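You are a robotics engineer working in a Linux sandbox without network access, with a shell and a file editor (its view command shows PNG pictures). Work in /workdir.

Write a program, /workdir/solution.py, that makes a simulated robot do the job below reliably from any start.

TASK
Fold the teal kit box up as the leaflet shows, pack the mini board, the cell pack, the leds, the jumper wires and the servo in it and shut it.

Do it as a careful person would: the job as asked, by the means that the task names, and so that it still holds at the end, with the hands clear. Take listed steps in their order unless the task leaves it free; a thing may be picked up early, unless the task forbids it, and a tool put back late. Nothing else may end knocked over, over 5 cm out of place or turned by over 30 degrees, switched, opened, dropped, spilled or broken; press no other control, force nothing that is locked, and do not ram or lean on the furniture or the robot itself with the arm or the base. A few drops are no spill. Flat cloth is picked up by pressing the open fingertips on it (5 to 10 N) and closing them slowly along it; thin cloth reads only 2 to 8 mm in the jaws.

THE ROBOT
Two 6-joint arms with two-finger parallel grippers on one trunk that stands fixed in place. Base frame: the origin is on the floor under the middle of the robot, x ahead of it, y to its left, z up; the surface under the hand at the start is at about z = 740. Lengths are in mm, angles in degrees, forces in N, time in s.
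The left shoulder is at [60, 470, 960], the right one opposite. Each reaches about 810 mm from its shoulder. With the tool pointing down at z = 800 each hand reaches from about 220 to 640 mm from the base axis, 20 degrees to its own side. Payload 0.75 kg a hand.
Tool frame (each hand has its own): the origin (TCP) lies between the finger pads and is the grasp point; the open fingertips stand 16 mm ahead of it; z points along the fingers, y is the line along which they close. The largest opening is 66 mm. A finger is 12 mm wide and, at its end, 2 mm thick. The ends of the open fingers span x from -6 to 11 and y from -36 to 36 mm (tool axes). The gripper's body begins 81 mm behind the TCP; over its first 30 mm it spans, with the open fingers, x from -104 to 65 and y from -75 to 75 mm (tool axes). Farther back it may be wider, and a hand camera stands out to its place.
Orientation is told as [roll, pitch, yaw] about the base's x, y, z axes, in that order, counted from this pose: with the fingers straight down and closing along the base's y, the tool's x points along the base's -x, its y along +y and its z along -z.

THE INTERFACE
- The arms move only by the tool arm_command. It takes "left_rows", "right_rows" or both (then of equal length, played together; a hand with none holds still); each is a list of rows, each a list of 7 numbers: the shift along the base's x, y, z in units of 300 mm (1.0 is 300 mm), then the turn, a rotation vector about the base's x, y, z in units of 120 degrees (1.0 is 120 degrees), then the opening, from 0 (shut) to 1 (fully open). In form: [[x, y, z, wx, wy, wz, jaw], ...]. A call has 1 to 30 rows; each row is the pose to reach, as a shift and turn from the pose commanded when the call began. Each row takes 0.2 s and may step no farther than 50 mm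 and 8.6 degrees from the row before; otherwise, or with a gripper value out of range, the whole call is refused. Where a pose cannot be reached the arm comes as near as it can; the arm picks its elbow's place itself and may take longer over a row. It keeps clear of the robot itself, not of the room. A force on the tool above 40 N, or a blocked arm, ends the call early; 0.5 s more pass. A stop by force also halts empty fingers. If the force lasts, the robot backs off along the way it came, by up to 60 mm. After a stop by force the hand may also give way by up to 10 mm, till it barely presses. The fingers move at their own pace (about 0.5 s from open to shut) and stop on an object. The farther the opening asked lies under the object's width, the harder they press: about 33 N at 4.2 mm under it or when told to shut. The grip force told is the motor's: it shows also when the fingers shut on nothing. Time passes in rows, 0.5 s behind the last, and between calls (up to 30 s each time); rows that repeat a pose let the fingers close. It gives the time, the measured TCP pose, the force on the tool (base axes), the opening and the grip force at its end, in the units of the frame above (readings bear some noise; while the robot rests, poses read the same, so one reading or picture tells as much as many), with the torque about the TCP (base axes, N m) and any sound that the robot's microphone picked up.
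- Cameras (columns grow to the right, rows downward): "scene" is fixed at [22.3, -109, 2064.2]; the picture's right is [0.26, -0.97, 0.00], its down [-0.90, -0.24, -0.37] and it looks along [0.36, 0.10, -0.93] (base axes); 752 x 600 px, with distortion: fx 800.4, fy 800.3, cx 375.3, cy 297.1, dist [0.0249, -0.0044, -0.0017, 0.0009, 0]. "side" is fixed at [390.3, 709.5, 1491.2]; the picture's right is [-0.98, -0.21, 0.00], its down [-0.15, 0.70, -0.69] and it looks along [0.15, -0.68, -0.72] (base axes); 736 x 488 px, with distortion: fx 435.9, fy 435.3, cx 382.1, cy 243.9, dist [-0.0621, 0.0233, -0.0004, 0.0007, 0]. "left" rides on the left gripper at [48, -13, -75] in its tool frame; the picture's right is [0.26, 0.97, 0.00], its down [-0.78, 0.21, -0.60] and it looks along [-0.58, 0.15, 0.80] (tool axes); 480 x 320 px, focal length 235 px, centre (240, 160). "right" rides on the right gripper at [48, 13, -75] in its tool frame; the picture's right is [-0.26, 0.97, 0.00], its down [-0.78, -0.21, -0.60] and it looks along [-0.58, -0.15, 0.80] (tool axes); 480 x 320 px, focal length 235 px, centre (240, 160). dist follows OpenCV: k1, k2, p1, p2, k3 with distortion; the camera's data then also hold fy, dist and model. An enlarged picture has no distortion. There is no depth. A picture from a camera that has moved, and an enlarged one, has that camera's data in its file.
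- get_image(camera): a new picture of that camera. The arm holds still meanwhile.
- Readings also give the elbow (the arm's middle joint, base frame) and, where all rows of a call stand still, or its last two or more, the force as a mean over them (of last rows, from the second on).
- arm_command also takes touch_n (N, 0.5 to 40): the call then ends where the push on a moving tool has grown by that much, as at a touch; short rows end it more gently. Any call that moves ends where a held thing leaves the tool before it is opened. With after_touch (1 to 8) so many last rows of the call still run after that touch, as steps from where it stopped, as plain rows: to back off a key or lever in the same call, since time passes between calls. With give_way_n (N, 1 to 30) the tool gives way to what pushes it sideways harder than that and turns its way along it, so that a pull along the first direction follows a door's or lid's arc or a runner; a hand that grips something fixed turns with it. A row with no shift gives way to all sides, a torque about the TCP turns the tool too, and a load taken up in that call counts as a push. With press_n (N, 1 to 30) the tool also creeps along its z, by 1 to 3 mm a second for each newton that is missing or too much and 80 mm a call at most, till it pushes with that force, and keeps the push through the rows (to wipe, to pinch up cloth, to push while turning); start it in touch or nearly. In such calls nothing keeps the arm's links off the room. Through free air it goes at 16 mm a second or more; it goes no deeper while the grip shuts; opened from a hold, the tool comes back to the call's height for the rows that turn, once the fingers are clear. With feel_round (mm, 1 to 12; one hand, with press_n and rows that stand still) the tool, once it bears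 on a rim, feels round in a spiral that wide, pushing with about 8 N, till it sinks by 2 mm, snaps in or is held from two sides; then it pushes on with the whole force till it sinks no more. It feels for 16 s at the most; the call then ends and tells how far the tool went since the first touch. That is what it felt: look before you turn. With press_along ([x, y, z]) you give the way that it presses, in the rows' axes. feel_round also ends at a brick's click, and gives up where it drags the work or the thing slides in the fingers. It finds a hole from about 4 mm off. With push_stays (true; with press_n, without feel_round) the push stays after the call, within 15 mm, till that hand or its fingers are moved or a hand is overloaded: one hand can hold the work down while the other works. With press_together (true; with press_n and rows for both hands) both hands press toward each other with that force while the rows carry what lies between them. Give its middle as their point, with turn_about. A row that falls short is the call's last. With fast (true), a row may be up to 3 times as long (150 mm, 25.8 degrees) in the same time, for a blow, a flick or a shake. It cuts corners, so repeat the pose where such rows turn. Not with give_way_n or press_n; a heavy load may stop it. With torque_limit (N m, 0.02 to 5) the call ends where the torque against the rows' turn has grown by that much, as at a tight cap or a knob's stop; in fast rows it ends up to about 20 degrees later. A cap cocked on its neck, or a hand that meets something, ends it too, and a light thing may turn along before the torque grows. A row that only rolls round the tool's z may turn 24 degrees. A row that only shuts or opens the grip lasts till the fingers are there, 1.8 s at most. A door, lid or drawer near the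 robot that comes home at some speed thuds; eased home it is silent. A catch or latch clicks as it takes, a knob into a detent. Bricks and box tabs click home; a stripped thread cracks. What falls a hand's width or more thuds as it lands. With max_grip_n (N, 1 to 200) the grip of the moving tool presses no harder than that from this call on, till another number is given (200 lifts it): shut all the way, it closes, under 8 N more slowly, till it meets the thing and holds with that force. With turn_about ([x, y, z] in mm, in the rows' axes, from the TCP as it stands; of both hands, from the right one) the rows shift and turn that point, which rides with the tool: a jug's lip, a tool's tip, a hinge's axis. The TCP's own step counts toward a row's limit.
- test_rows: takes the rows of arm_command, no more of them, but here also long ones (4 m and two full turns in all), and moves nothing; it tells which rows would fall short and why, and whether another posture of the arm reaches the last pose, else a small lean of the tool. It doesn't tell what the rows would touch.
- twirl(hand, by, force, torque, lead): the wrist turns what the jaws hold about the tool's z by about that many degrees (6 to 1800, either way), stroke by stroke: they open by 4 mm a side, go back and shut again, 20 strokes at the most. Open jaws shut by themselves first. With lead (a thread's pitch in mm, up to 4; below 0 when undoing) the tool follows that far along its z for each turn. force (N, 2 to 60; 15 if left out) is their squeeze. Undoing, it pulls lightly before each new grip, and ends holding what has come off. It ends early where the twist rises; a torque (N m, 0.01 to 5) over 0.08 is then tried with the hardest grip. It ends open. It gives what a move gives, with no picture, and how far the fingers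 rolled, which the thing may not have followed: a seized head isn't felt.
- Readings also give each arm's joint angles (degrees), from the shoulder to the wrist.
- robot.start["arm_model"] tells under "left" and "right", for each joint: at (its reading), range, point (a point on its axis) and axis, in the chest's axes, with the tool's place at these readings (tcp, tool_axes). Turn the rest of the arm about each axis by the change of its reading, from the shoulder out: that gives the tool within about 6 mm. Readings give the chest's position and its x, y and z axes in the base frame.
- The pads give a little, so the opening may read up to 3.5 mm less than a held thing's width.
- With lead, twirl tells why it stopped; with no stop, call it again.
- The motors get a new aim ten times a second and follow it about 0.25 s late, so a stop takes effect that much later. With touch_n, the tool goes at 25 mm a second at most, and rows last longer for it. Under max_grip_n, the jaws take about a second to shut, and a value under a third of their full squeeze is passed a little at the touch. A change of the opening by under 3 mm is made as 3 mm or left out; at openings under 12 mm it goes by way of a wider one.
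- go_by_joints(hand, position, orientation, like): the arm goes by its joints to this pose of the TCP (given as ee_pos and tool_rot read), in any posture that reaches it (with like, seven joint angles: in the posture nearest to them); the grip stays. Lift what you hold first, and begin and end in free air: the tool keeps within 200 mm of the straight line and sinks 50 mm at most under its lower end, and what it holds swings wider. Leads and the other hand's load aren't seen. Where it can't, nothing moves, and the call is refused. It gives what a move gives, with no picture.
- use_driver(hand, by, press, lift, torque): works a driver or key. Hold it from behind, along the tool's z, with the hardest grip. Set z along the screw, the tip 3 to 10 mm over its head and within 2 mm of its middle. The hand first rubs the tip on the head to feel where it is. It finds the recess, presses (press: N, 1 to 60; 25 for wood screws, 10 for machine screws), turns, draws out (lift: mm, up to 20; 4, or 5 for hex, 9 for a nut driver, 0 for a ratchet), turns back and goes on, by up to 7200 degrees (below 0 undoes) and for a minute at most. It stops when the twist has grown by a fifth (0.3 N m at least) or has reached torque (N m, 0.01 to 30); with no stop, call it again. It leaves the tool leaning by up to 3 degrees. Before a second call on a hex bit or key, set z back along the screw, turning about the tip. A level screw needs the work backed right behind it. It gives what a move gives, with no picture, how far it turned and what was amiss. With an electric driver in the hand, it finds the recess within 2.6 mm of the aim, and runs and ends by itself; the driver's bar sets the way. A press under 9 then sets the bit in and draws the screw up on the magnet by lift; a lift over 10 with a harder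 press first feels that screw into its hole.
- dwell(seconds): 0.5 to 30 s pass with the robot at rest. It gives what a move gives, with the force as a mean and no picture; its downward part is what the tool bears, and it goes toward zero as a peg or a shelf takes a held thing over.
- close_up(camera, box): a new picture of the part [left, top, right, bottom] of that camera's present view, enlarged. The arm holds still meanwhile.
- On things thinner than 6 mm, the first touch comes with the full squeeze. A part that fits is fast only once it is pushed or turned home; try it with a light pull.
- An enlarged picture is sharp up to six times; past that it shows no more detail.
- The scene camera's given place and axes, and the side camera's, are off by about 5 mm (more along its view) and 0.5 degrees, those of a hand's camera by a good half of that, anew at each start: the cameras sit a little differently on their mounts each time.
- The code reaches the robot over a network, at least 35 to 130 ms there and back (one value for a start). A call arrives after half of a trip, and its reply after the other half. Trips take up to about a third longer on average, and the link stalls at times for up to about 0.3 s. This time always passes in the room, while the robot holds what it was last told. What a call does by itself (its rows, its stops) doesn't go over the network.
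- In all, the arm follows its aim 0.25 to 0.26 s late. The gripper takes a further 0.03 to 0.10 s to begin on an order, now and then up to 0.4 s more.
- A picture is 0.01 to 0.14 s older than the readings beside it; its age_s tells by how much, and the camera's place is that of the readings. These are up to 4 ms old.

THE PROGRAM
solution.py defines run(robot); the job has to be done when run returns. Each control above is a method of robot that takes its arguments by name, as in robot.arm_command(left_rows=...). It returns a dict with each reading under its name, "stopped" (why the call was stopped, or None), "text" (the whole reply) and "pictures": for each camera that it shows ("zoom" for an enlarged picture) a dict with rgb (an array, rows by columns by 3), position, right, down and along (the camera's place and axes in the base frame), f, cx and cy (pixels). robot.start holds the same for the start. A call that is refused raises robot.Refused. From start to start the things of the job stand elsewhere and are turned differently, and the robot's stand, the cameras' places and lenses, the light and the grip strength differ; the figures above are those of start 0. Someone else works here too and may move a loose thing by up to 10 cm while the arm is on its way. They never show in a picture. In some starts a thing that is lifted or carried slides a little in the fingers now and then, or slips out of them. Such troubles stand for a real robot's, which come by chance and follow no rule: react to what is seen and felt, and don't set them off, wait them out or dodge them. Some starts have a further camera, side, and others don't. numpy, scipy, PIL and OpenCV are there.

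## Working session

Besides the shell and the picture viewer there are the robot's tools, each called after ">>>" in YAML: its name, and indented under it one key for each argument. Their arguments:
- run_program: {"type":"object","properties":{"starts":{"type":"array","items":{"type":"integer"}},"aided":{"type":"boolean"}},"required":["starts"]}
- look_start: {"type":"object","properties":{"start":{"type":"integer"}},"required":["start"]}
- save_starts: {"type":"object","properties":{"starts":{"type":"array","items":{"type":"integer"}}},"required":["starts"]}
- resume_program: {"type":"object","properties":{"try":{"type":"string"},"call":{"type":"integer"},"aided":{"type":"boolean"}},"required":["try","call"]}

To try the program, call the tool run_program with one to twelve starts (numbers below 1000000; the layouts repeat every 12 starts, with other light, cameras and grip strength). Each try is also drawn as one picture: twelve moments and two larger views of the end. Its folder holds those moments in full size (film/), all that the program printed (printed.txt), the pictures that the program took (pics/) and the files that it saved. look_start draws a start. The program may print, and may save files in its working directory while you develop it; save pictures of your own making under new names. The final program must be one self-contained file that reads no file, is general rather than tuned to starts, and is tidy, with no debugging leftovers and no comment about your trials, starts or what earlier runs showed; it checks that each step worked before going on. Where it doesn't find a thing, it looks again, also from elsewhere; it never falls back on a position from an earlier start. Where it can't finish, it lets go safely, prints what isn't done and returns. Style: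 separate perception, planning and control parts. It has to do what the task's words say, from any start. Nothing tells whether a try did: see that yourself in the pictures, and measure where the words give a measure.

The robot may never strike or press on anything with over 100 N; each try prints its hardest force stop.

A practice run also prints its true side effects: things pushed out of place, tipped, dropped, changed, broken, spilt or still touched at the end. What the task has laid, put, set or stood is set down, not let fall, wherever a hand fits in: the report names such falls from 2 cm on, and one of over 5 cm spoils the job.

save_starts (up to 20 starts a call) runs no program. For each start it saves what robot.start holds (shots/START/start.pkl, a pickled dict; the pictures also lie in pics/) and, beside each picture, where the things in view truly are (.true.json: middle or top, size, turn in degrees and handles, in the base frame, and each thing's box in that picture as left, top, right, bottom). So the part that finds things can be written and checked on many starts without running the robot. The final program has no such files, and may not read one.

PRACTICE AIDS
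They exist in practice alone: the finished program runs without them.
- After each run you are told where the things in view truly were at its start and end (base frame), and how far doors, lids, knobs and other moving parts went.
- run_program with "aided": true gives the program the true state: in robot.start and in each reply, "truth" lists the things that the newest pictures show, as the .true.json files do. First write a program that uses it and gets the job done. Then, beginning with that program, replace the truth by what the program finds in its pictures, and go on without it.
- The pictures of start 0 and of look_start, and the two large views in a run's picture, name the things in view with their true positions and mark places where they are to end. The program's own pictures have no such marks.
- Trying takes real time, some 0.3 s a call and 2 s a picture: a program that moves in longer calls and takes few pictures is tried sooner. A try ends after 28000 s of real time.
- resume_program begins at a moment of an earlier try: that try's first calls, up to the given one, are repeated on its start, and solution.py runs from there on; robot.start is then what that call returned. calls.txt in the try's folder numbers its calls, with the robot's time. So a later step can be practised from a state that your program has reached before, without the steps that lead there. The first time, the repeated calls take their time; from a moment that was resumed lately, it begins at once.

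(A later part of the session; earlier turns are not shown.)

```bash
cd /workdir && wc -l src/*.py && cat solution.py
```

```text
  213 src/a_base.py
  147 src/b_box.py
  452 src/c_see.py
  192 src/d_plan.py
  256 src/e_control.py
  429 src/f_fold.py
  115 src/g_pack.py
  210 src/h_job.py
 2014 total
import sys; sys.path.insert(0,'/workdir/dev')
from log import dev
run=dev()
```

```bash
cd /workdir && cat src/a_base.py src/b_box.py
```

```text
import collections
import contextlib
import itertools
import re

import cv2
import numpy as np
from scipy.spatial.transform import Rotation

# ======================================================================== geometry helpers

TABLE = 740.0
X, Y, Z = np.eye(3)
DOWN = np.diag([-1.0, 1.0, -1.0])
HANDS = ("left", "right")
OTHER = {"left": "right", "right": "left"}


class Trouble(Exception):
    """A step could not be done."""


def unit(v):
    v = np.asarray(v, float)
    return v / np.linalg.norm(v)


def turn(rotvec):
    """Rotation matrix of a rotation vector in degrees."""
    return cv2.Rodrigues(np.radians(np.asarray(rotvec, float)))[0]


def rotvec(R):
    return Rotation.from_matrix(R).as_rotvec(degrees=True)


def cos(a):
    return np.cos(np.radians(a))


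def sin(a):
    return np.sin(np.radians(a))


def about_y(a):
    c, s = cos(a), sin(a)
    return np.array([[c, 0, s], [0, 1, 0], [-s, 0, c]])


def about_z(a):
    c, s = cos(a), sin(a)
    return np.array([[c, -s, 0], [s, c, 0], [0, 0, 1]])


def wrap(a, period=360.0):
    return (a + period / 2) % period - period / 2


def tool_axes(along, closing):
    """Tool orientation with the fingers along one direction, closing nearest to another."""
    z = unit(along)
    y = unit(np.asarray(closing, float) - np.dot(closing, z) * z)
    return np.stack([np.cross(y, z), y, z], 1)


def from_rpy(angles):
    return Rotation.from_euler("xyz", angles, degrees=True).as_matrix() @ DOWN


def to_rpy(R):
    return Rotation.from_matrix(R @ DOWN).as_euler("xyz", degrees=True)


class Frame:
    """A level frame on the table, given by x, y and a turn about the vertical."""

    def __init__(self, x, y, yaw):
        self.origin = np.array([x, y, TABLE], float)
        self.yaw = float(yaw)
        self.R = about_z(yaw)

    def at(self, *p):
        return self.origin + self.dir(*p)

    def dir(self, *d):
        return np.asarray(d[0] if len(d) == 1 else d, float) @ self.R.T

    def local(self, p):
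        return (np.asarray(p, float) - self.origin) @ self.R

    def moved(self, du, dv, dyaw=0.0):
        return Frame(*self.at(du, dv, 0)[:2], self.yaw + dyaw)

    def toward(self, other, share):
        return Frame(*(self.origin + share * (other.origin - self.origin))[:2],
                     self.yaw + share * wrap(other.yaw - self.yaw))

    def carried(self, start, goal):
        """Where this frame gets to when it goes along with another from start to goal."""
        return Frame(*goal.at(start.local(self.origin))[:2], self.yaw + goal.yaw - start.yaw)

    def is_near(self, other, mm, degrees):
        return np.linalg.norm(self.origin - other.origin) < mm and abs(wrap(self.yaw - other.yaw)) < degrees


# ======================================================================== arm kinematics

UPPER_ARM, FOREARM, HAND_LENGTH, ELBOW_BEND = 305.94, 300.0, 200.0, 11.31
TIP = 16.0
OPENING = 66.0
JOINT_MIN = np.array([-175, -104, 2, -175, -105, -175.0])
JOINT_MAX = np.array([175, 70, 178, 175, 126, 175.0])


class Chain:
    """The arm as its motors read it: joint angles to the TCP and back."""

    def __init__(self, hand):
        self.sign = -1 if hand == "left" else 1
        self.shoulder = np.array([60.0, -470.0 * self.sign, 960.0])

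    def links(self, q):
        """Elbow, wrist, tool orientation and the six joint axes."""
        waist = about_z(self.sign * q[0])
        elbow = self.shoulder + UPPER_ARM * (waist @ about_y(q[1] + ELBOW_BEND))[:, 2]
        fore = waist @ about_y(q[1] + q[2])
        rolled = fore @ about_z(self.sign * q[3])
        R = rolled @ about_y(q[4]) @ about_z(self.sign * q[5])
        axes = np.array([self.sign * Z, waist[:, 1], waist[:, 1], self.sign * fore[:, 2],
                         rolled[:, 1], self.sign * R[:, 2]])
        return elbow, elbow + FOREARM * fore[:, 2], R, axes

    def forward(self, q):
        _, wrist, R, _ = self.links(q)
        return wrist + HAND_LENGTH * R[:, 2], R

    def inverse(self, p, R, near=None):
        """Joint angles for a TCP pose, and the reach to spare (mm)."""
        d = p - HAND_LENGTH * R[:, 2] - self.shoulder
        spare = UPPER_ARM + FOREARM - np.linalg.norm(d)
        r = UPPER_ARM + FOREARM - max(spare, 1e-3)
        waist = np.degrees(np.arctan2(d[1], d[0]))
        line = np.degrees(np.arctan2(np.hypot(d[0], d[1]), d[2]))
        upper = line - np.degrees(np.arccos((UPPER_ARM ** 2 + r * r - FOREARM ** 2) / (2 * UPPER_ARM * r)))
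        fore = line + np.degrees(np.arccos((FOREARM ** 2 + r * r - UPPER_ARM ** 2) / (2 * FOREARM * r)))
        M = (about_z(waist) @ about_y(fore)).T @ R
        pitch = np.degrees(np.arccos(np.clip(M[2, 2], -1, 1)))
        rolls = np.degrees([np.arctan2(M[1, 2], M[0, 2]), np.arctan2(M[2, 1], -M[2, 0])])
        shoulder = upper - ELBOW_BEND
        options = []
        for flip in (0, 180):
            a, b = wrap(self.sign * (rolls + flip))
            q = np.array([self.sign * waist, shoulder, fore - shoulder, a, -pitch if flip else pitch, b])
            if near is not None:
                q[[3, 5]] = near[[3, 5]] + wrap(q[[3, 5]] - near[[3, 5]])
            options.append(q)
        if near is None:
            return min(options, key=lambda q: abs(q[3]) + 0.4 * abs(q[5]) + 1000 * (joint_margin(q) < 4)), spare
        return min(options, key=lambda q: np.abs(q - near).sum()), spare

    def statics(self, q):
        """Jacobian of the fingertips (m per rad) and the levers of the links' weights."""
        elbow, wrist, R, axes = self.links(q)
        tip = wrist + (HAND_LENGTH + TIP) * R[:, 2]
        pivots = np.array([self.shoulder, self.shoulder, elbow, wrist, wrist, wrist])
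        out = about_z(self.sign * q[0])[:, 0]
        levers = np.array([elbow - self.shoulder, wrist - elbow, HAND_LENGTH * R[:, 2]]) @ out / 300
        return np.cross(axes, tip - pivots).T / 1000, levers


class ArmModel:
    """Where the hand and its camera truly are for given joint readings.

    The errors are joint offsets (6), the shoulder's place (6), the camera's mount (6) and flex (2).
    """

    SPREAD = np.array([2.0] * 6 + [10, 10, 5, 0.5, 0.5, 1] + [3, 3, 4, 0.4, 0.4, 0.4] + [0.5, 0.5])

    def __init__(self, hand):
        self.chain = Chain(hand)
        self.errors = np.zeros(len(self.SPREAD))

    def _offsets(self, q, e):
        lever = self.chain.statics(q)[1]
        return e[:6] + [0, e[18] * (lever @ [1, 0.6, 0.2]), e[19] * (lever @ [0, 1, 0.35]), 0, 0, 0]

    def tcp(self, q, errors=None):
        e = self.errors if errors is None else errors
        p, R = self.chain.forward(q + self._offsets(q, e))
        base = turn(e[9:12])
        return self.chain.shoulder + e[6:9] + base @ (p - self.chain.shoulder), base @ R

    def tip(self, q, errors=None):
        p, R = self.tcp(q, errors)
        return p + TIP * R[:, 2], R

    def camera(self, q, mount, errors=None):
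        """Place and axes of the hand's camera; mount is its given place and axes in the tool frame."""
        e = self.errors if errors is None else errors
        p, R = self.tcp(q, e)
        return p + R @ (mount[0] + e[12:15]), R @ turn(e[15:18]) @ mount[1]

    def joints(self, tip, R, near=None):
        """Joint readings that put the fingertips at a true pose, and the reach to spare."""
        e, base = self.errors, turn(self.errors[9:12])
        p = self.chain.shoulder + base.T @ (tip - TIP * R[:, 2] - self.chain.shoulder - e[6:9])
        q, spare = self.chain.inverse(p, base.T @ R, None if near is None else near + e[:6])
        return q - self._offsets(q - e[:6], e), spare


def joint_margin(q):
    return min((q - JOINT_MIN).min(), (JOINT_MAX - q).min())


# ======================================================================== the kit box and its contents
#
# The box's frame lies on the table under the middle of its floor: u across the blank, away from the
# robot, and v along it, from the front wall to the lid.

CARD = 3.0
WALL_U, WALL_V, WALL_WIDTH, WALL_TOP = 91.5, 81.5, 58.1, 61.0
EAR_V, TOP_WIDTH, INNER_END = 78.3, 6.9, 201.5
LID_U, LID_LENGTH, FLAP_WIDTH = 87.3, 153.0, 49.5
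TUCK_V = WALL_V + WALL_WIDTH + LID_LENGTH
SIDE = {-1: "near", 1: "far"}
END = {-1: "front", 1: "back"}


class Panel:
    """A convex piece of the blank. Its first two corners end the crease on which it hangs from its parent."""

    def __init__(self, parent, corners):
        self.parent = parent
        self.corners = np.array(corners, float)
        self.ends = np.roll(self.corners, -1, 0)
        along = self.ends - self.corners
        self.outward = np.c_[along[:, 1], -along[:, 0]] / np.linalg.norm(along, axis=1)[:, None]
        self.outward *= np.sign(self.outward[0] @ (self.corners[0] - self.corners.mean(0)))
        self.normals = np.vstack([np.c_[self.outward, np.zeros(len(along))], Z, -Z])
        self.offsets = np.r_[(self.outward * self.corners).sum(1), CARD, 0]
        self.printed = np.r_[True, np.zeros(len(along) - 1, bool), True, True]
        self.pivot = np.r_[self.corners[0], CARD / 2]
        self.axis = np.cross(Z, self.normals[0])
        self.hull = np.array([[u, v, z] for u, v in self.corners for z in (0, CARD)])

    def rim(self, step=5.0):
        """Points along the edges, clear of the corners, with the edges' outward normals."""
        points, normals = [], []
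        for a, b, n in zip(self.corners, self.ends, self.outward):
            length = np.linalg.norm(b - a)
            for s in np.linspace(4, length - 4, int(length / step)) if length > 9 else []:
                points.append(np.r_[a + (b - a) * s / length, CARD / 2])
                normals.append(np.r_[n, 0])
        return np.array(points).reshape(-1, 3), np.array(normals).reshape(-1, 3)

    def covers(self, point):
        return (self.outward @ point <= self.offsets[:-2]).all()


def cut_blank():
    """The panels of the flat blank by name, each after its parent."""
    def band(parent, u0, v0, u1, v1):
        return Panel(parent, [(-u0, v0), (u0, v0), (u1, v1), (-u1, v1)])

    panels = {"floor": band(None, WALL_U, -WALL_V, WALL_U, WALL_V),
              "front wall": band("floor", 92.5, -WALL_V, 92.5, -139.6),
              "wall top": band("front wall", 88.7, -139.6, 88.7, -146.5),
              "inner wall": band("wall top", 88.7, -146.5, 85.7, -INNER_END),
              "back wall": band("floor", 92.5, WALL_V, 92.5, 139.6),
              "lid": band("back wall", LID_U, 139.6, LID_U, TUCK_V),
              "tuck": band("lid", 82, TUCK_V, 70.3, TUCK_V + FLAP_WIDTH)}
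    for s, side in SIDE.items():
        def piece(parent, corners, f=1):
            return Panel(parent, np.array(corners) * [s, f])
        panels[f"{side} tab"] = piece("inner wall", [(32, -INNER_END), (67, -INNER_END), (65, -204.5), (34, -204.5)])
        panels[f"{side} wall"] = piece("floor", [(WALL_U, -EAR_V), (WALL_U, EAR_V), (149.5, EAR_V), (149.5, -EAR_V)])
        panels[f"{side} wing"] = piece("lid", [(LID_U, 286), (LID_U, 146), (96, 148.5), (106, 154), (116, 165),
                                               (136.8, 201), (136.8, 266)])
        for f, end in END.items():
            panels[f"{side} {end} ear"] = piece(f"{side} wall", [(94, EAR_V), (147.3, EAR_V), (147.3, 119),
                                                                (137, 137.5), (94, 137.5)], f)
    for name, panel in panels.items():
        beyond = (panel.corners + panel.ends) / 2 + panel.outward
        for child in (p for p in panels.values() if p.parent == name):
            panel.printed[:-2] |= [child.covers(point) for point in beyond]
    return panels


PANELS = cut_blank()


class Box(Frame):
    """The kit box: where its floor lies, and by how many degrees each panel is folded up."""

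    def __init__(self, x, y, yaw, folds=None):
        super().__init__(x, y, yaw)
        self.folds = dict.fromkeys(PANELS, 0.0) | (folds or {})

    def __getitem__(self, panel):
        return self.folds[panel]

    def folded(self, folds):
        return Box(*self.origin[:2], self.yaw, self.folds | folds)

    def put(self, frame):
        return Box(*frame.origin[:2], frame.yaw, self.folds)

    def placings(self):
        """For each panel, the turn and the shift that take it from the flat blank to its place."""
        out = {"floor": (self.R, self.origin)}
        for name, panel in list(PANELS.items())[1:]:
            R, t = out[panel.parent]
            fold = R @ turn(panel.axis * self.folds[name])
            out[name] = fold, t + (R - fold) @ panel.pivot
        return out

    def hulls(self):
        return {name: PANELS[name].hull @ R.T + t for name, (R, t) in self.placings().items()}

    def points(self):
        return np.vstack(list(self.hulls().values()))


def carried_by(name):
    """A panel and all that hang from it."""
    return [name] + [n for child, panel in PANELS.items() if panel.parent == name for n in carried_by(child)]


class Kind:
    """A kind of packet: its size, its colour (hue in degrees, saturation, least brightness), its place in the box."""

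    def __init__(self, size, hue, saturation, value, slot):
        self.size, self.slot = np.array(size, float), np.array(slot, float)
        self.hue, self.saturation, self.value = hue, saturation, value


PACKETS = {"mini board": Kind((72, 44, 17), (240, 295), (0.16, 1), 0.1, (-38, 33)),
           "cell pack": Kind((54, 32, 16), (43, 68), (0.45, 1), 0.1, (45, -28)),
           "leds": Kind((48, 34, 17), (-16, 12), (0.33, 1), 0.1, (1, -34)),
           "jumper wires": Kind((70, 30, 16), (-180, 180), (0, 0.2), 0.42, (12, 34)),
           "servo": Kind((44, 36, 18), (18, 39), (0.61, 1), 0.1, (-43, -36))}


class Packet(Frame):
    """A packet where it lies; its size is its length along the frame's first axis, its width and its height."""

    def __init__(self, name, x, y, yaw, size):
        super().__init__(x, y, yaw)
        self.name, self.size = name, size

    def put(self, frame):
        return Packet(self.name, *frame.origin[:2], frame.yaw, self.size)

    def points(self):
        return self.at(np.array(list(itertools.product((-0.5, 0.5), (-0.5, 0.5), (0, 1)))) * self.size)

    def footprint(self, margin=0.0):
        """A grid of points under the packet, reaching a margin beyond it."""
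        a, b = (np.linspace(-h, h, 2 + int(h / 3)) for h in self.size[:2] / 2 + margin)
        return self.at(np.array(list(itertools.product(a, b, [0]))))
```

```bash
cd /workdir && cat src/f_fold.py
```

```text
# ======================================================================== folding

PUSHES = ((9.5, 11), (8, 9.5))      # newtons on a flap's edge, in a first and in a second attempt


class Folder:
    """The hand movements that fold and shut the box. One hand holds it down while the other works."""

    def __init__(self, rig, eyes):
        self.rig, self.eyes = rig, eyes

    @property
    def box(self):
        return self.eyes.box

    def expect(self, folds):
        self.eyes.box = self.box.folded(folds)

    def press(self, hand, u, v, tilt, force, height, level=0.0, look=True):
        """Set the shut fingertips on the card and press."""
        R = least_lean(self.rig.arms[hand], lambda a: lean(self.box, tilt[0], tilt[1] + np.copysign(a, tilt[1]), tilt[2]),
                       [self.box.at(u, v, level), self.box.at(u, v, level + 20)])
        self.rig.travel(hand, self.rig.within_reach(hand, self.box.at(u, v, height), R), R, 0, height)
        if look:
            self.eyes.see_unmoved()
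        spot = self.box.at(u, v, level + low_corner(R))
        self.rig.move(**{hand: Aim(spot + 14 * Z)})
        self.rig.move(speed=30, **{hand: [Aim(spot + 1.5 * Z), Aim(force=-force * Z)]})

    def hold(self, *where, **how):
        self.press(*where, **how)
        self.eyes.see_unmoved()

    def work(self, hand, aims, speed=90, weight=16):
        """Move one hand, while the other, which holds the box, takes up its push."""
        aims = [Aim(force=0).after(aim) if aim.force is None else aim for aim in aims]
        counter = [Aim(force=aim.force * [-0.7, -0.7, 0] - weight * Z) for aim in aims]
        self.rig.move(speed=speed, **{hand: aims, OTHER[hand]: counter})

    def profile(self, v, z, tilt, jaw, push=0.0, lift=0.0, finger=1, forward=0.0):
        """An aim in the box's middle plane, for the finger on the +v (1) or the -v (-1) side.

        The hand leans toward +v by tilt, and exerts push along +v and lift upward.
        """
        R = lean(self.box, forward, tilt, 90)
        return Aim(self.box.at(0, v, z) - finger * R[:, 1] * jaw / 2, R, jaw, self.box.dir(0, push, lift))

    # ---------------------------------------------------------------- moving the box

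    def touch(self, hand):
        """Press lightly on the hand's own end of the blank; gives the joints and the fingertips' true height."""
        box, arm = self.box, self.rig.arms[hand]
        if hand == "left":
            self.press(hand, 0, 200, (-6, 12, 90), 7, 100)
        else:       # in the middle of a flat panel, since a fingertip sticks in a crease
            v = next((v for v, bent in ((-174, max(box["front wall"], box["wall top"])), (-111, box["front wall"]))
                      if bent < 12 and box.at(0, v, 0)[0] > 290), 0)
            self.press(hand, 0, v, (-6, -18, 45 if v else 0), 7, 100)
        return arm.q.copy(), TABLE + CARD + low_corner(arm.R) + 0.5

    def drag(self, path):
        """Slide the blank through some frames under the fingertips of both hands."""
        rig = self.rig
        for hand in HANDS:
            self.touch(hand)
        self.eyes.see_unmoved()
        for frame in path + path[-1:] * 2:
            if self.box.is_near(frame, 4, 1.5):
                continue
            goals = {h: frame.at(self.box.local(arm.tip)) for h, arm in rig.arms.items()}
            for arm in rig.arms.values():
                arm.adopt()
            rig.move(speed=60, **{h: [Aim(force=unit(goals[h] - arm.tip + 1e-6) * 4.5 - 7 * Z), Aim(goals[h])]
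                                  for h, arm in rig.arms.items()})
            for _ in range(2):
                short = {h: (goals[h] - arm.tip) * [1, 1, 0] for h, arm in rig.arms.items()}
                if max(map(np.linalg.norm, short.values())) > 2:
                    rig.move(speed=60, **{h: Aim(arm.aim.tip + 1.2 * short[h]) for h, arm in rig.arms.items()})
            self.eyes.box = self.box.put(frame)
            self.eyes.look()
        for arm in rig.arms.values():
            arm.adopt()
        rig.move(**{h: [Aim(force=0), Aim(arm.tip + 90 * Z)] for h, arm in rig.arms.items()})

    def tow(self, path):
        """Slide the finished tray through some frames by its front wall."""
        rig, arm = self.rig, self.rig.right
        grip = np.array([0, -78, 44])
        R = least_lean(arm, lambda a: lean(self.box, -a, 0, 90), [f.at(grip) for f in [self.box] + path], 6, 20)
        rig.travel("right", self.box.at(grip) - 50 * R[:, 2], R, 40, 110)
        self.eyes.see_unmoved()
        start = self.box
        rig.move(speed=60, hold=3, right=[Aim(start.at(grip)), Aim(jaw=0, force=-Z)])
        rig.move(speed=60, hold=2, right=[Aim(f.at(grip), f.R @ start.R.T @ R) for f in path])
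        self.eyes.box = start.put(path[-1])
        rig.move(hold=2, right=Aim(jaw=36, force=0))
        rig.back_off("right", 50)

    # ---------------------------------------------------------------- flaps

    def lift_edge(self, hand, edge, inward, width, R, push, peak, stiffness):
        """Raise a flap that lies flat: one fingertip pushes on its edge and takes it up by friction.

        The flap then keeps a slant, so that a finger gets under it. Gives whether the finger kept its hold.
        """
        rig, arm = self.rig, self.rig.arms[hand]
        to_middle = R[:, 1] * np.sign(R[:, 1] @ inward) * OPENING / 2 + low_corner(R) * Z
        outside, down = edge - 7 * inward + to_middle, Z
        rig.travel(hand, outside + 10 * Z, R, OPENING, 80)
        rig.move(speed=30, **{hand: Aim(outside - Z, force=-2 * Z)})
        if Plan.read(self.eyes.table.inside, edge) < 8 or (arm.tip - outside)[2] < -4:      # over the table's edge
            down, level = 0 * Z, outside[2] - 3
            rig.move(speed=30, **{hand: Aim(outside - 3 * Z, force=0)})
        else:
            level = arm.tip[2] - 1.5
        rig.move(speed=30, **{hand: Aim(np.r_[outside[:2], level] + 7 * inward, force=5 * inward - down)})
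        arm.adopt()
        rig.move(**{hand: Aim(force=push * inward - down), OTHER[hand]: Aim(force=-0.7 * push * inward - 18 * Z)})
        start, path = arm.tip, []
        for a in np.linspace(0, peak, 11)[1:]:
            along, normal = inward * cos(a) - Z * sin(a), inward * sin(a) + Z * cos(a)
            path.append(Aim(start + width * (inward - along), force=push * along + min(a, 20) * stiffness * normal))
        rig.move(**{hand: path})
        held = (arm.tip - arm.aim.tip) @ inward < 12
        height = max(20, 0.8 * (arm.tip - to_middle - edge)[2])
        rig.move(**{hand: [Aim(arm.aim.tip - 8 * inward, force=0), Aim(edge - 5 * inward + height * Z + to_middle)],
                    OTHER[hand]: Aim(force=-14 * Z)})
        return held

    def fold_over(self, hand, hinge, inward, width, R, top, forces):
        """Take a slanting flap over to the angle top, far past upright, since it springs back by half."""
        rig, arm = self.rig, self.rig.arms[hand]
        y, lift = R[:, 1] * np.sign(R[:, 1] @ inward), low_corner(R) * Z

        def aim(a, force):
            inset, jaw = np.interp(a, [16, 90, 120], [13, 15, 10]), np.interp(a, [50, 100, 140], [66, 40, 30])
            if a <= 90:
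                point = hinge - inward * (1.5 + width * cos(a)) + Z * (width * sin(a) - inset)
                push = inward + 0.3 * cos(a) * Z
            else:
                push = inward * sin(a) + Z * cos(a)
                point = hinge + (width - inset) * (Z * sin(a) - inward * cos(a)) - 1.5 * push
            return Aim(point + y * jaw / 2 + lift, jaw=jaw, force=force * push)

        def felt():
            p = arm.tip - y * arm.aim.jaw / 2 - lift - hinge
            return np.degrees(np.arctan2(p[2], -p @ inward) + np.arcsin(1.5 / np.hypot(p[2], p @ inward)))

        outside = hinge - inward * (width + 6) + y * OPENING / 2 + lift
        rig.move(**{hand: [Aim(outside + 28 * Z, R), Aim(outside), Aim(outside + 6 * inward, force=3 * inward)]})
        self.work(hand, [aim(a, max(3.5, 0.044 * a + 0.8)) for a in np.linspace(16, 138, 14)], 130, 14)
        angle, before = 138, 0
        with contextlib.suppress(Trouble):      # a stop by force means that the flap lies on the card
            for force in forces:
                if felt() > top - 6 or top - 12 < felt() < before + 1 or np.linalg.norm(arm.force) > 33:
                    break
                angle, before = min(max(felt(), 128) + 10, top), felt()
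                self.work(hand, [aim(angle, force)], 130, 14)
        self.work(hand, [aim(a, max(0, (a - 90) * 0.1)) for a in np.linspace(angle - 10, 80, 8)], 130, 14)
        rig.rise(hand, 85)

    def fold_wall(self, s, attempt):
        """Fold up a side wall: s is -1 for the near one and 1 for the far one."""
        hand, name = "left" if s > 0 else "right", f"{SIDE[s]} wall"
        arm, holder, outward = self.rig.arms[hand], OTHER[hand], 5 if s > 0 else 11

        def axes(more):
            return lambda a: lean(self.box, (outward + more) * s, a * s, ACROSS[hand])

        flat = self.box[name] < 25
        if flat:
            self.hold(holder, -32 * s, 46 * s, (0, -32 * s, -90 * s), 18, 85)
            box = self.box
            R = least_lean(arm, axes(0), [box.at(124 * s, 58 * s, 0), box.at(112 * s, 58 * s, 35)])
            for push in PUSHES[attempt % 2]:
                if self.lift_edge(hand, box.at(149.5 * s, 58 * s, 0), box.dir(-s, 0, 0), 58, R, push, 40, 0.27):
                    break
            self.expect({name: 16, **{f"{SIDE[s]} {end} ear": 0 for end in END.values()}})
        self.hold(holder, -50 * s, -32 * s, (-6 * s, -22 * s, ACROSS[hand]), 16, 30 if flat else 85, look=not flat)
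        box = self.box
        R = least_lean(arm, axes(2), [box.at(u * s, 45 * s, z) for u, z in ((124, 0), (124, 40), (40, 45))], 16)
        if not flat:
            self.rig.travel(hand, box.at(124 * s, 45 * s, 75), R, OPENING, 100)
        self.fold_over(hand, box.at(WALL_U * s, 45 * s, 1.5), box.dir(-s, 0, 0), 58, R, 165 + 2 * min(attempt, 2),
                       (11, 14, 17, 20, 23, 26))
        self.expect({name: 87, **{f"{SIDE[s]} {end} ear": -38 for end in END.values()}})

    def fold_wing(self, s, attempt):
        """Fold up a wing of the lid with the left hand."""
        name, arm, outward = f"{SIDE[s]} wing", self.rig.left, 6 if s > 0 else 9

        def axes(more):
            return lambda a: lean(self.box, (outward + more) * s, a, 180)

        self.hold("right", -45 * s, 206, (0, -35, 180 + 90 * s), 18, 85)
        box = self.box
        if box[name] < 25:
            R = least_lean(arm, axes(0), [box.at(112 * s, 218, 0), box.at(100 * s, 218, 35)])
            for push in PUSHES[attempt % 2]:
                if self.lift_edge("left", box.at(136.8 * s, 218, 0), box.dir(-s, 0, 0), FLAP_WIDTH, R, push, 44, 0.27):
                    break
        R = least_lean(arm, axes(2), [box.at(u * s, 218, z) for u, z in ((112, 0), (112, 40), (40, 45))], 16, 6)
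        if box[name] >= 25:
            self.rig.travel("left", box.at(112 * s, 245, 65), R, OPENING, 100)
        self.fold_over("left", box.at(LID_U * s, 245, 1.5), box.dir(-s, 0, 0), FLAP_WIDTH, R, 175 + 2 * min(attempt, 2),
                       (6, 7, 8, 10, 12, 15))
        self.expect({name: 88})

    def fold_ear(self, s, f):
        """Turn an ear in: s tells the side, f the end (-1 front, 1 back)."""
        hand, name = "left" if f > 0 else "right", f"{SIDE[s]} {END[f]} ear"
        rig, arm = self.rig, self.rig.arms[hand]
        self.hold(OTHER[hand], 0, -40 * f, (0, -24 * f, ACROSS[hand]), 16, 100)
        box, slant = self.box, cos(self.box[f"{SIDE[s]} wall"])
        extremes = ((110, 125, 10), (110, 125, 70), (20, 55, 10), (95, 40, 28), (90, 45, 70))
        R = least_lean(arm, lambda a: lean(box, 0, a * f, ACROSS[hand]),
                       [box.at(s * u, f * v, z) for u, v, z in extremes], 20)
        y = R[:, 1] * np.sign(R[:, 1] @ box.dir(s, 0, 0))

        def aim(a, radius, z, gap, jaw, finger, force=0.0):
            """The outer (1) or inner (-1) finger, a gap behind the ear that stands at the angle a."""
            along, normal = box.dir(-s * sin(a), f * cos(a), 0), box.dir(-s * cos(a), -f * sin(a), 0)
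            point = box.at(s * (WALL_U + z * slant), f * EAR_V, z) + radius * along - gap * normal
            return Aim(point - finger * y * (jaw / 2 + 1), R, jaw, force * normal)

        above = aim(42, 42, 28, 16, OPENING, -1).tip - 42 * R[:, 2]
        if box[name] < 35:
            rig.travel(hand, aim(0, 34, 12, 52, OPENING, 1).tip, R, OPENING, 70)
            rig.move(speed=80, **{hand: [
                *(aim(a, 46, 12, np.interp(a, [0, 90], [0, 8]), np.interp(a, [60, 100], [66, 20]), 1, 2 + 0.012 * a)
                  for a in range(-30, 106, 15)),
                *(aim(a, 46, 12, 10, 20, 1) for a in (90, 70, 50)),
                Aim(aim(50, 46, 12, 14, 20, 1).tip - 58 * R[:, 2]), Aim(above, jaw=OPENING)]})
        else:
            rig.travel(hand, above, R, OPENING, 80)
        rig.move(speed=80, **{hand: [Aim(above + 42 * R[:, 2])] + [aim(a, 42, 28, 9, OPENING, -1, 0.06 * (a - 56))
                                                                   for a in range(60, 121, 15)]})

        def beside_wall(gap, dv=0, dz=0):
            return box.at(s * (WALL_U + 28 * slant - gap), f * (EAR_V - 34 + dv), 28 + dz)

        rig.move(speed=40, hold=2, **{hand: [Aim(beside_wall(10), jaw=44, force=0), Aim(beside_wall(4), jaw=12)]})
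        rig.move(speed=80, **{hand: [Aim(beside_wall(16), jaw=56), Aim(beside_wall(16, 20, 46)),
                                     Aim(beside_wall(12, 70, 50))]})
        self.expect({name: 88})

    # ---------------------------------------------------------------- the front wall

    def front(self, v, z, tilt, jaw, push=0.0, lift=0.0):
        """An aim for the right hand's outer finger at the front wall; the hand leans outward by tilt."""
        return self.profile(v, z, -tilt, jaw, push, lift, -1, -14 * np.clip(1 - tilt / 35, 0, 1))

    def crease_wall_top(self, attempt):
        """Bend the inner wall up on the wall's top, while the front wall is held flat."""
        self.hold("left", 0, -103, (0, 38, 180), 16, 130)
        box = self.box
        for push in PUSHES[attempt % 2]:
            if self.lift_edge("right", box.at(0, -INNER_END, 0), box.dir(0, 1, 0), 60, lean(box, 0, -12, 90),
                              push - 0.5, 58, 0.2):
                break
        path = [(-222, 40, 35, 0), (-212, 3, 35, 0), (-196, 3, 35, 0, 3)]
        path += [(-142 - 47 * cos(a) - 2 * sin(a), 4 + 47 * sin(a) - 2 * cos(a), 35, 0, 3 * sin(a), 3 * cos(a))
                 for a in range(15, 131, 15)]
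        self.work("right", [self.front(*p) for p in path + [(-150, 70, 35, 0), (-195, 85, 45, 0)]])
        self.rig.back_off("left", 70)
        self.expect({"wall top": 50})

    def square_walls(self, sides, attempt):
        """Nudge side walls upright, so that the inner wall goes down between them."""
        self.hold("left", 0, 42, (0, 24, 180), 16, 100)
        box = self.box
        R = lean(box, -10, -20, 180)
        for s in sides:
            def beside(gap, dv=0, dz=0):
                return box.at(s * (WALL_U - OPENING / 2 + gap), -35 + dv, 44 + dz)

            wide = 14 + WALL_WIDTH * cos(box[f"{SIDE[s]} wall"])
            self.rig.travel("right", beside(wide, -10, 45), R, OPENING, 100)
            self.rig.move(right=Aim(beside(wide)))
            self.rig.move(speed=40, right=Aim(beside(-2), force=box.dir(-(2 + min(attempt, 2)) * s, 0, 0)))
            self.rig.move(right=[Aim(beside(14), force=0), Aim(beside(14, -10, 56))])
            self.expect({f"{SIDE[s]} wall": 88})

    def fold_front(self):
        """Raise the front wall and roll the inner wall over the ears, down to its slots."""
        def on_wall(a, radius):
            return -WALL_V - radius * cos(a) - 2.5 * sin(a), 1.5 + radius * sin(a) - 2.5 * cos(a)

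        def astride(inner, outer, *force):
            dv, dz = np.subtract(inner, outer)
            return self.front(*outer, np.degrees(np.arctan2(dz, dv)), np.hypot(dv, dz), *force)

        self.hold("left", 0, 42, (0, 24, 180), 16, 100)
        self.rig.clicks = 0
        start = self.front(-205, 50, 55, 66)
        self.rig.travel("right", start.tip, start.R, OPENING, 130)
        path = [(-185, 14, 55, 66), (-165, 3, 55, 66), (-138, 3, 55, 66, 3)]
        path += [(*on_wall(a, 57), 55, 66, 3, 2 * cos(a)) for a in (10, 20, 30)]
        path += [(*on_wall(a, 55), 94 - a, 66, 4 * sin(a), 2 * cos(a)) for a in (45, 60, 75, 88)]
        path += [(*on_wall(75, 57), 12, 66), (-112, 112, 12, 66), (-165, 125, 30, 30)]
        self.work("right", [self.front(*p) for p in path])
        self.expect({"front wall": 45, "wall top": 50})
        self.work("right", [astride((-150, 130), (-180, 105)), astride((-150, 90), (-180, 62)),
                            astride((-123, 87), (-160, 52), 2)])
        for step in (((-93, 93), (-133, 53), 2, -1), ((-69, 91), (-109, 51), 2, -1), ((-46, 83), (-84, 42), 4, -1),
                     ((-38, 66), (-82, 40), 4, -3), ((-37, 52), (-82, 36), 3, -4), ((-41, 38), (-82, 30), 2, -4),
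                     ((-52, 24), (-82, 22), 2, -3)):
            self.work("right", [astride(*step)])
        self.expect({"front wall": 90, "wall top": 90, "inner wall": 90})
        self.seat_tabs()

    def seat_tabs(self):
        """Work the inner wall home until both its tabs have clicked into their slots."""
        rig = self.rig
        for places in ((0,), (0,), (-45, 45)):
            if not self.pinch_inner_wall():
                self.pinch_inner_wall()
            self.work("right", [self.front(-88, 22, 0, 24), self.front(-88, 85, 0, 24), self.front(-77, 85, 0, 0)])
            for u in places:
                over, top = self.box.at(u, -77, 85), self.box.at(u, -77, WALL_TOP)
                rig.move(speed=60, hold=2, right=[Aim(over), Aim(top + 2 * Z), Aim(top, force=-17 * Z)])
                rig.move(right=[Aim(force=0), Aim(over)])
            if rig.clicks >= 2:
                return
            self.work("right", [self.front(-88, 85, 0, 56), self.front(-88, 21, 0, 56)])
        self.work("right", [self.front(-88, 85, 0, 56)])

    def pinch_inner_wall(self):
        """Pinch the inner wall against the front wall, rolling the hand to lift its tabs; whether it lies close."""
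        for pinch in ([(-80, 21, -5, 26, 4)] * 2, [(-79, 21, -5, 12, 4), (-79, 21, -5, 7, 4)],
                      [(-79, 21, 0, 7, 6)], [(-79, 21, 5, 7, 8)], [(-79, 21, 8, 7, 8)],
                      [(-81, 22, 3, 5, 4), (-81, 22, -2, 5, 4)], [(-86, 22, 0, 22), (-86, 19, 0, 22)],
                      [(-81, 19, 0, 6)] * 3):
            self.work("right", [self.front(*p) for p in pinch])
        return self.rig.right.width < 10.5

    def secure_front(self):
        """Work once more on a front wall that stands, but whose tabs were not heard to click."""
        self.hold("left", 0, 42, (0, 24, 180), 16, 100)
        start = self.front(-90, 30, 0, 56)
        self.rig.travel("right", start.tip, start.R, start.jaw, 110)
        self.seat_tabs()

    # ---------------------------------------------------------------- the lid

    def crease_tuck(self, attempt):
        self.hold("right", 0, 215, (0, -35, 270), 16, 90)
        box = self.box
        for push in PUSHES[attempt % 2]:
            if self.lift_edge("left", box.at(0, TUCK_V + FLAP_WIDTH, 0), box.dir(0, -1, 0), FLAP_WIDTH,
                              lean(box, 0, 12, 90), push, 50, 0.27):
                break
        path = [(362, 40, 35, 0), (352, 3, 35, 0), (337, 3, 35, 0, -3)]
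        path += [(TUCK_V + 38 * cos(a) + 3.5 * sin(a), 1.5 + 38 * sin(a) - 2 * cos(a), 35, 0, -4 * sin(a), 4 * cos(a))
                 for a in range(15, 106, 15)]
        self.work("left", [self.profile(*p) for p in path + [(315, 45, 35, 0), (360, 60, 45, 0)]])
        self.rig.back_off("right", 70)
        self.expect({"tuck": 50})

    def fold_back_wall(self):
        """Take the back wall upright by the lid; it then springs part of the way back."""
        def on_lid(a, radius):
            return WALL_V + radius * cos(a) + 2.5 * sin(a), 1.5 + radius * sin(a) - 2.5 * cos(a)

        self.hold("right", 0, 0, (0, -24, 0), 16, 110)
        start = self.profile(355, 50, 55, 66)
        self.rig.travel("left", start.tip, start.R, OPENING, 130)
        path = [(335, 9, 55, 66), (304, 9, 55, 66), *((*on_lid(a, 219), 55, 66, 0, 1) for a in (6, 12, 20, 32)),
                (*on_lid(18, 225), 55, 66), (310, 5, 55, 66), (275, 5, 55, 66),
                *((*on_lid(a, 192), 55, 66, -1, 1) for a in (10, 20, 30, 42, 55)),
                *((*on_lid(a, 197), 48, 66, -1) for a in (68, 80, 98)), (*on_lid(75, 197), 50, 66),
                *((*on_lid(a, radius), 55, 66) for a, radius in ((55, 195), (35, 200), (30, 290)))]
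        self.work("left", [self.profile(*p) for p in path])
        self.expect({"back wall": 31, "lid": 0})

    def shut_lid(self):
        """Bring the lid over with the left hand, guide the tuck in with the right, and press the lid home."""
        rig = self.rig

        def on_lid(back, lid, radius, gap=2.0):
            """A point (v, z) behind the lid, with the back wall and the lid at these folds."""
            a = back + lid
            return np.array([WALL_V + WALL_WIDTH * cos(back) + radius * cos(a) + gap * sin(a),
                             1.5 + WALL_WIDTH * sin(back) + radius * sin(a) - gap * cos(a)])

        def behind(point, tilt, *force):
            """The shut fingers at a point, leaning no more than keeps the gripper off the table."""
            steepest = np.degrees(np.arccos(max((22 - point[1]) / 116, -1))) - 39
            return self.profile(*point, min(tilt, steepest), 0, *force)

        def straddle(lid, weight):
            """One finger on the lid, the other behind the back wall, so that the box cannot slide away."""
            point = on_lid(90, lid, 55)
            return self.profile(*point, np.degrees(np.arccos((85 - point[0]) / 65)), 65, -1, -weight, -1)

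        def at_tuck(lid, slope, radius, force):
            along, normal = np.array([-sin(slope), cos(slope)]), np.array([-cos(slope), -sin(slope)])
            point = on_lid(90, lid, LID_LENGTH, 0) + radius * along - 2 * normal
            return Aim(self.box.at(0, *point), force=self.box.dir(0, *(force * normal)))

        self.hold("right", 0, -78, (0, -40, 90), 14, 110, level=WALL_TOP - 4)
        box = self.box
        back, lid = box["back wall"], box["lid"]
        if lid < 20:
            first = np.maximum(on_lid(back, lid, 125, 30), [0, 25])
            path = [behind(first + [85, 0], 70), behind(first, 70)]
            path += [behind(on_lid(a, lid, 130), np.interp(a, [40, 85], [70, 47]), -1) for a in np.linspace(back, 90, 7)]
            path += [behind(on_lid(90, 5, 100, 3.5), 45, -1), behind(on_lid(90, 15, 70, 3.5), 45, -2),
                     self.profile(*on_lid(90, 35, 55), 42, 30, -3, -1, -1)]
        else:
            path = [behind(on_lid(back, lid, 30, 60), 45)]
            path += [behind(on_lid(a, min(lid, 45), 30), 45, -3) for a in np.linspace(back, 90, 4)]
        rig.travel("left", path[0].tip, path[0].R, 0, 220)
        rig.move(speed=90, left=path[1:] + [self.profile(*on_lid(90, 48, 55), 40, 64, -3, -3, -1)])
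        self.expect({"back wall": 90, "lid": 48})
        rig.right.adopt()
        rig.move(right=[Aim(force=0), Aim(box.at(0, -100, 90)), Aim(box.at(0, -135, 135))])
        rig.move(speed=60, left=straddle(62, 3))
        rig.move(speed=60, hold=1, right=[at_tuck(62, slope, 38, f) for slope, f in ((105, 0), (130, 2), (150, 4), (168, 5))])
        for lid, slope, radius in ((66, 174, 37), (70, 178, 36), (75, 179, 33)):
            rig.move(speed=40, left=straddle(lid, 3), right=at_tuck(lid, slope, radius, 5))
        rig.move(right=[Aim(box.at(0, -100, 85), force=0), Aim(box.at(0, -110, 130))])
        rig.move(speed=40, left=straddle(82, 4))
        rig.move(right=[Aim(box.at(0, -55, 120)), Aim(box.at(0, -55, 85))])
        rig.move(speed=30, hold=1, left=straddle(90, 2), right=[Aim(box.at(0, -60, 63)), Aim(force=-8 * Z)])
        rig.back_off("right", 60)
        rig.back_off("left", 70)
        self.expect({"back wall": 89, "lid": 92, "tuck": 87})
```

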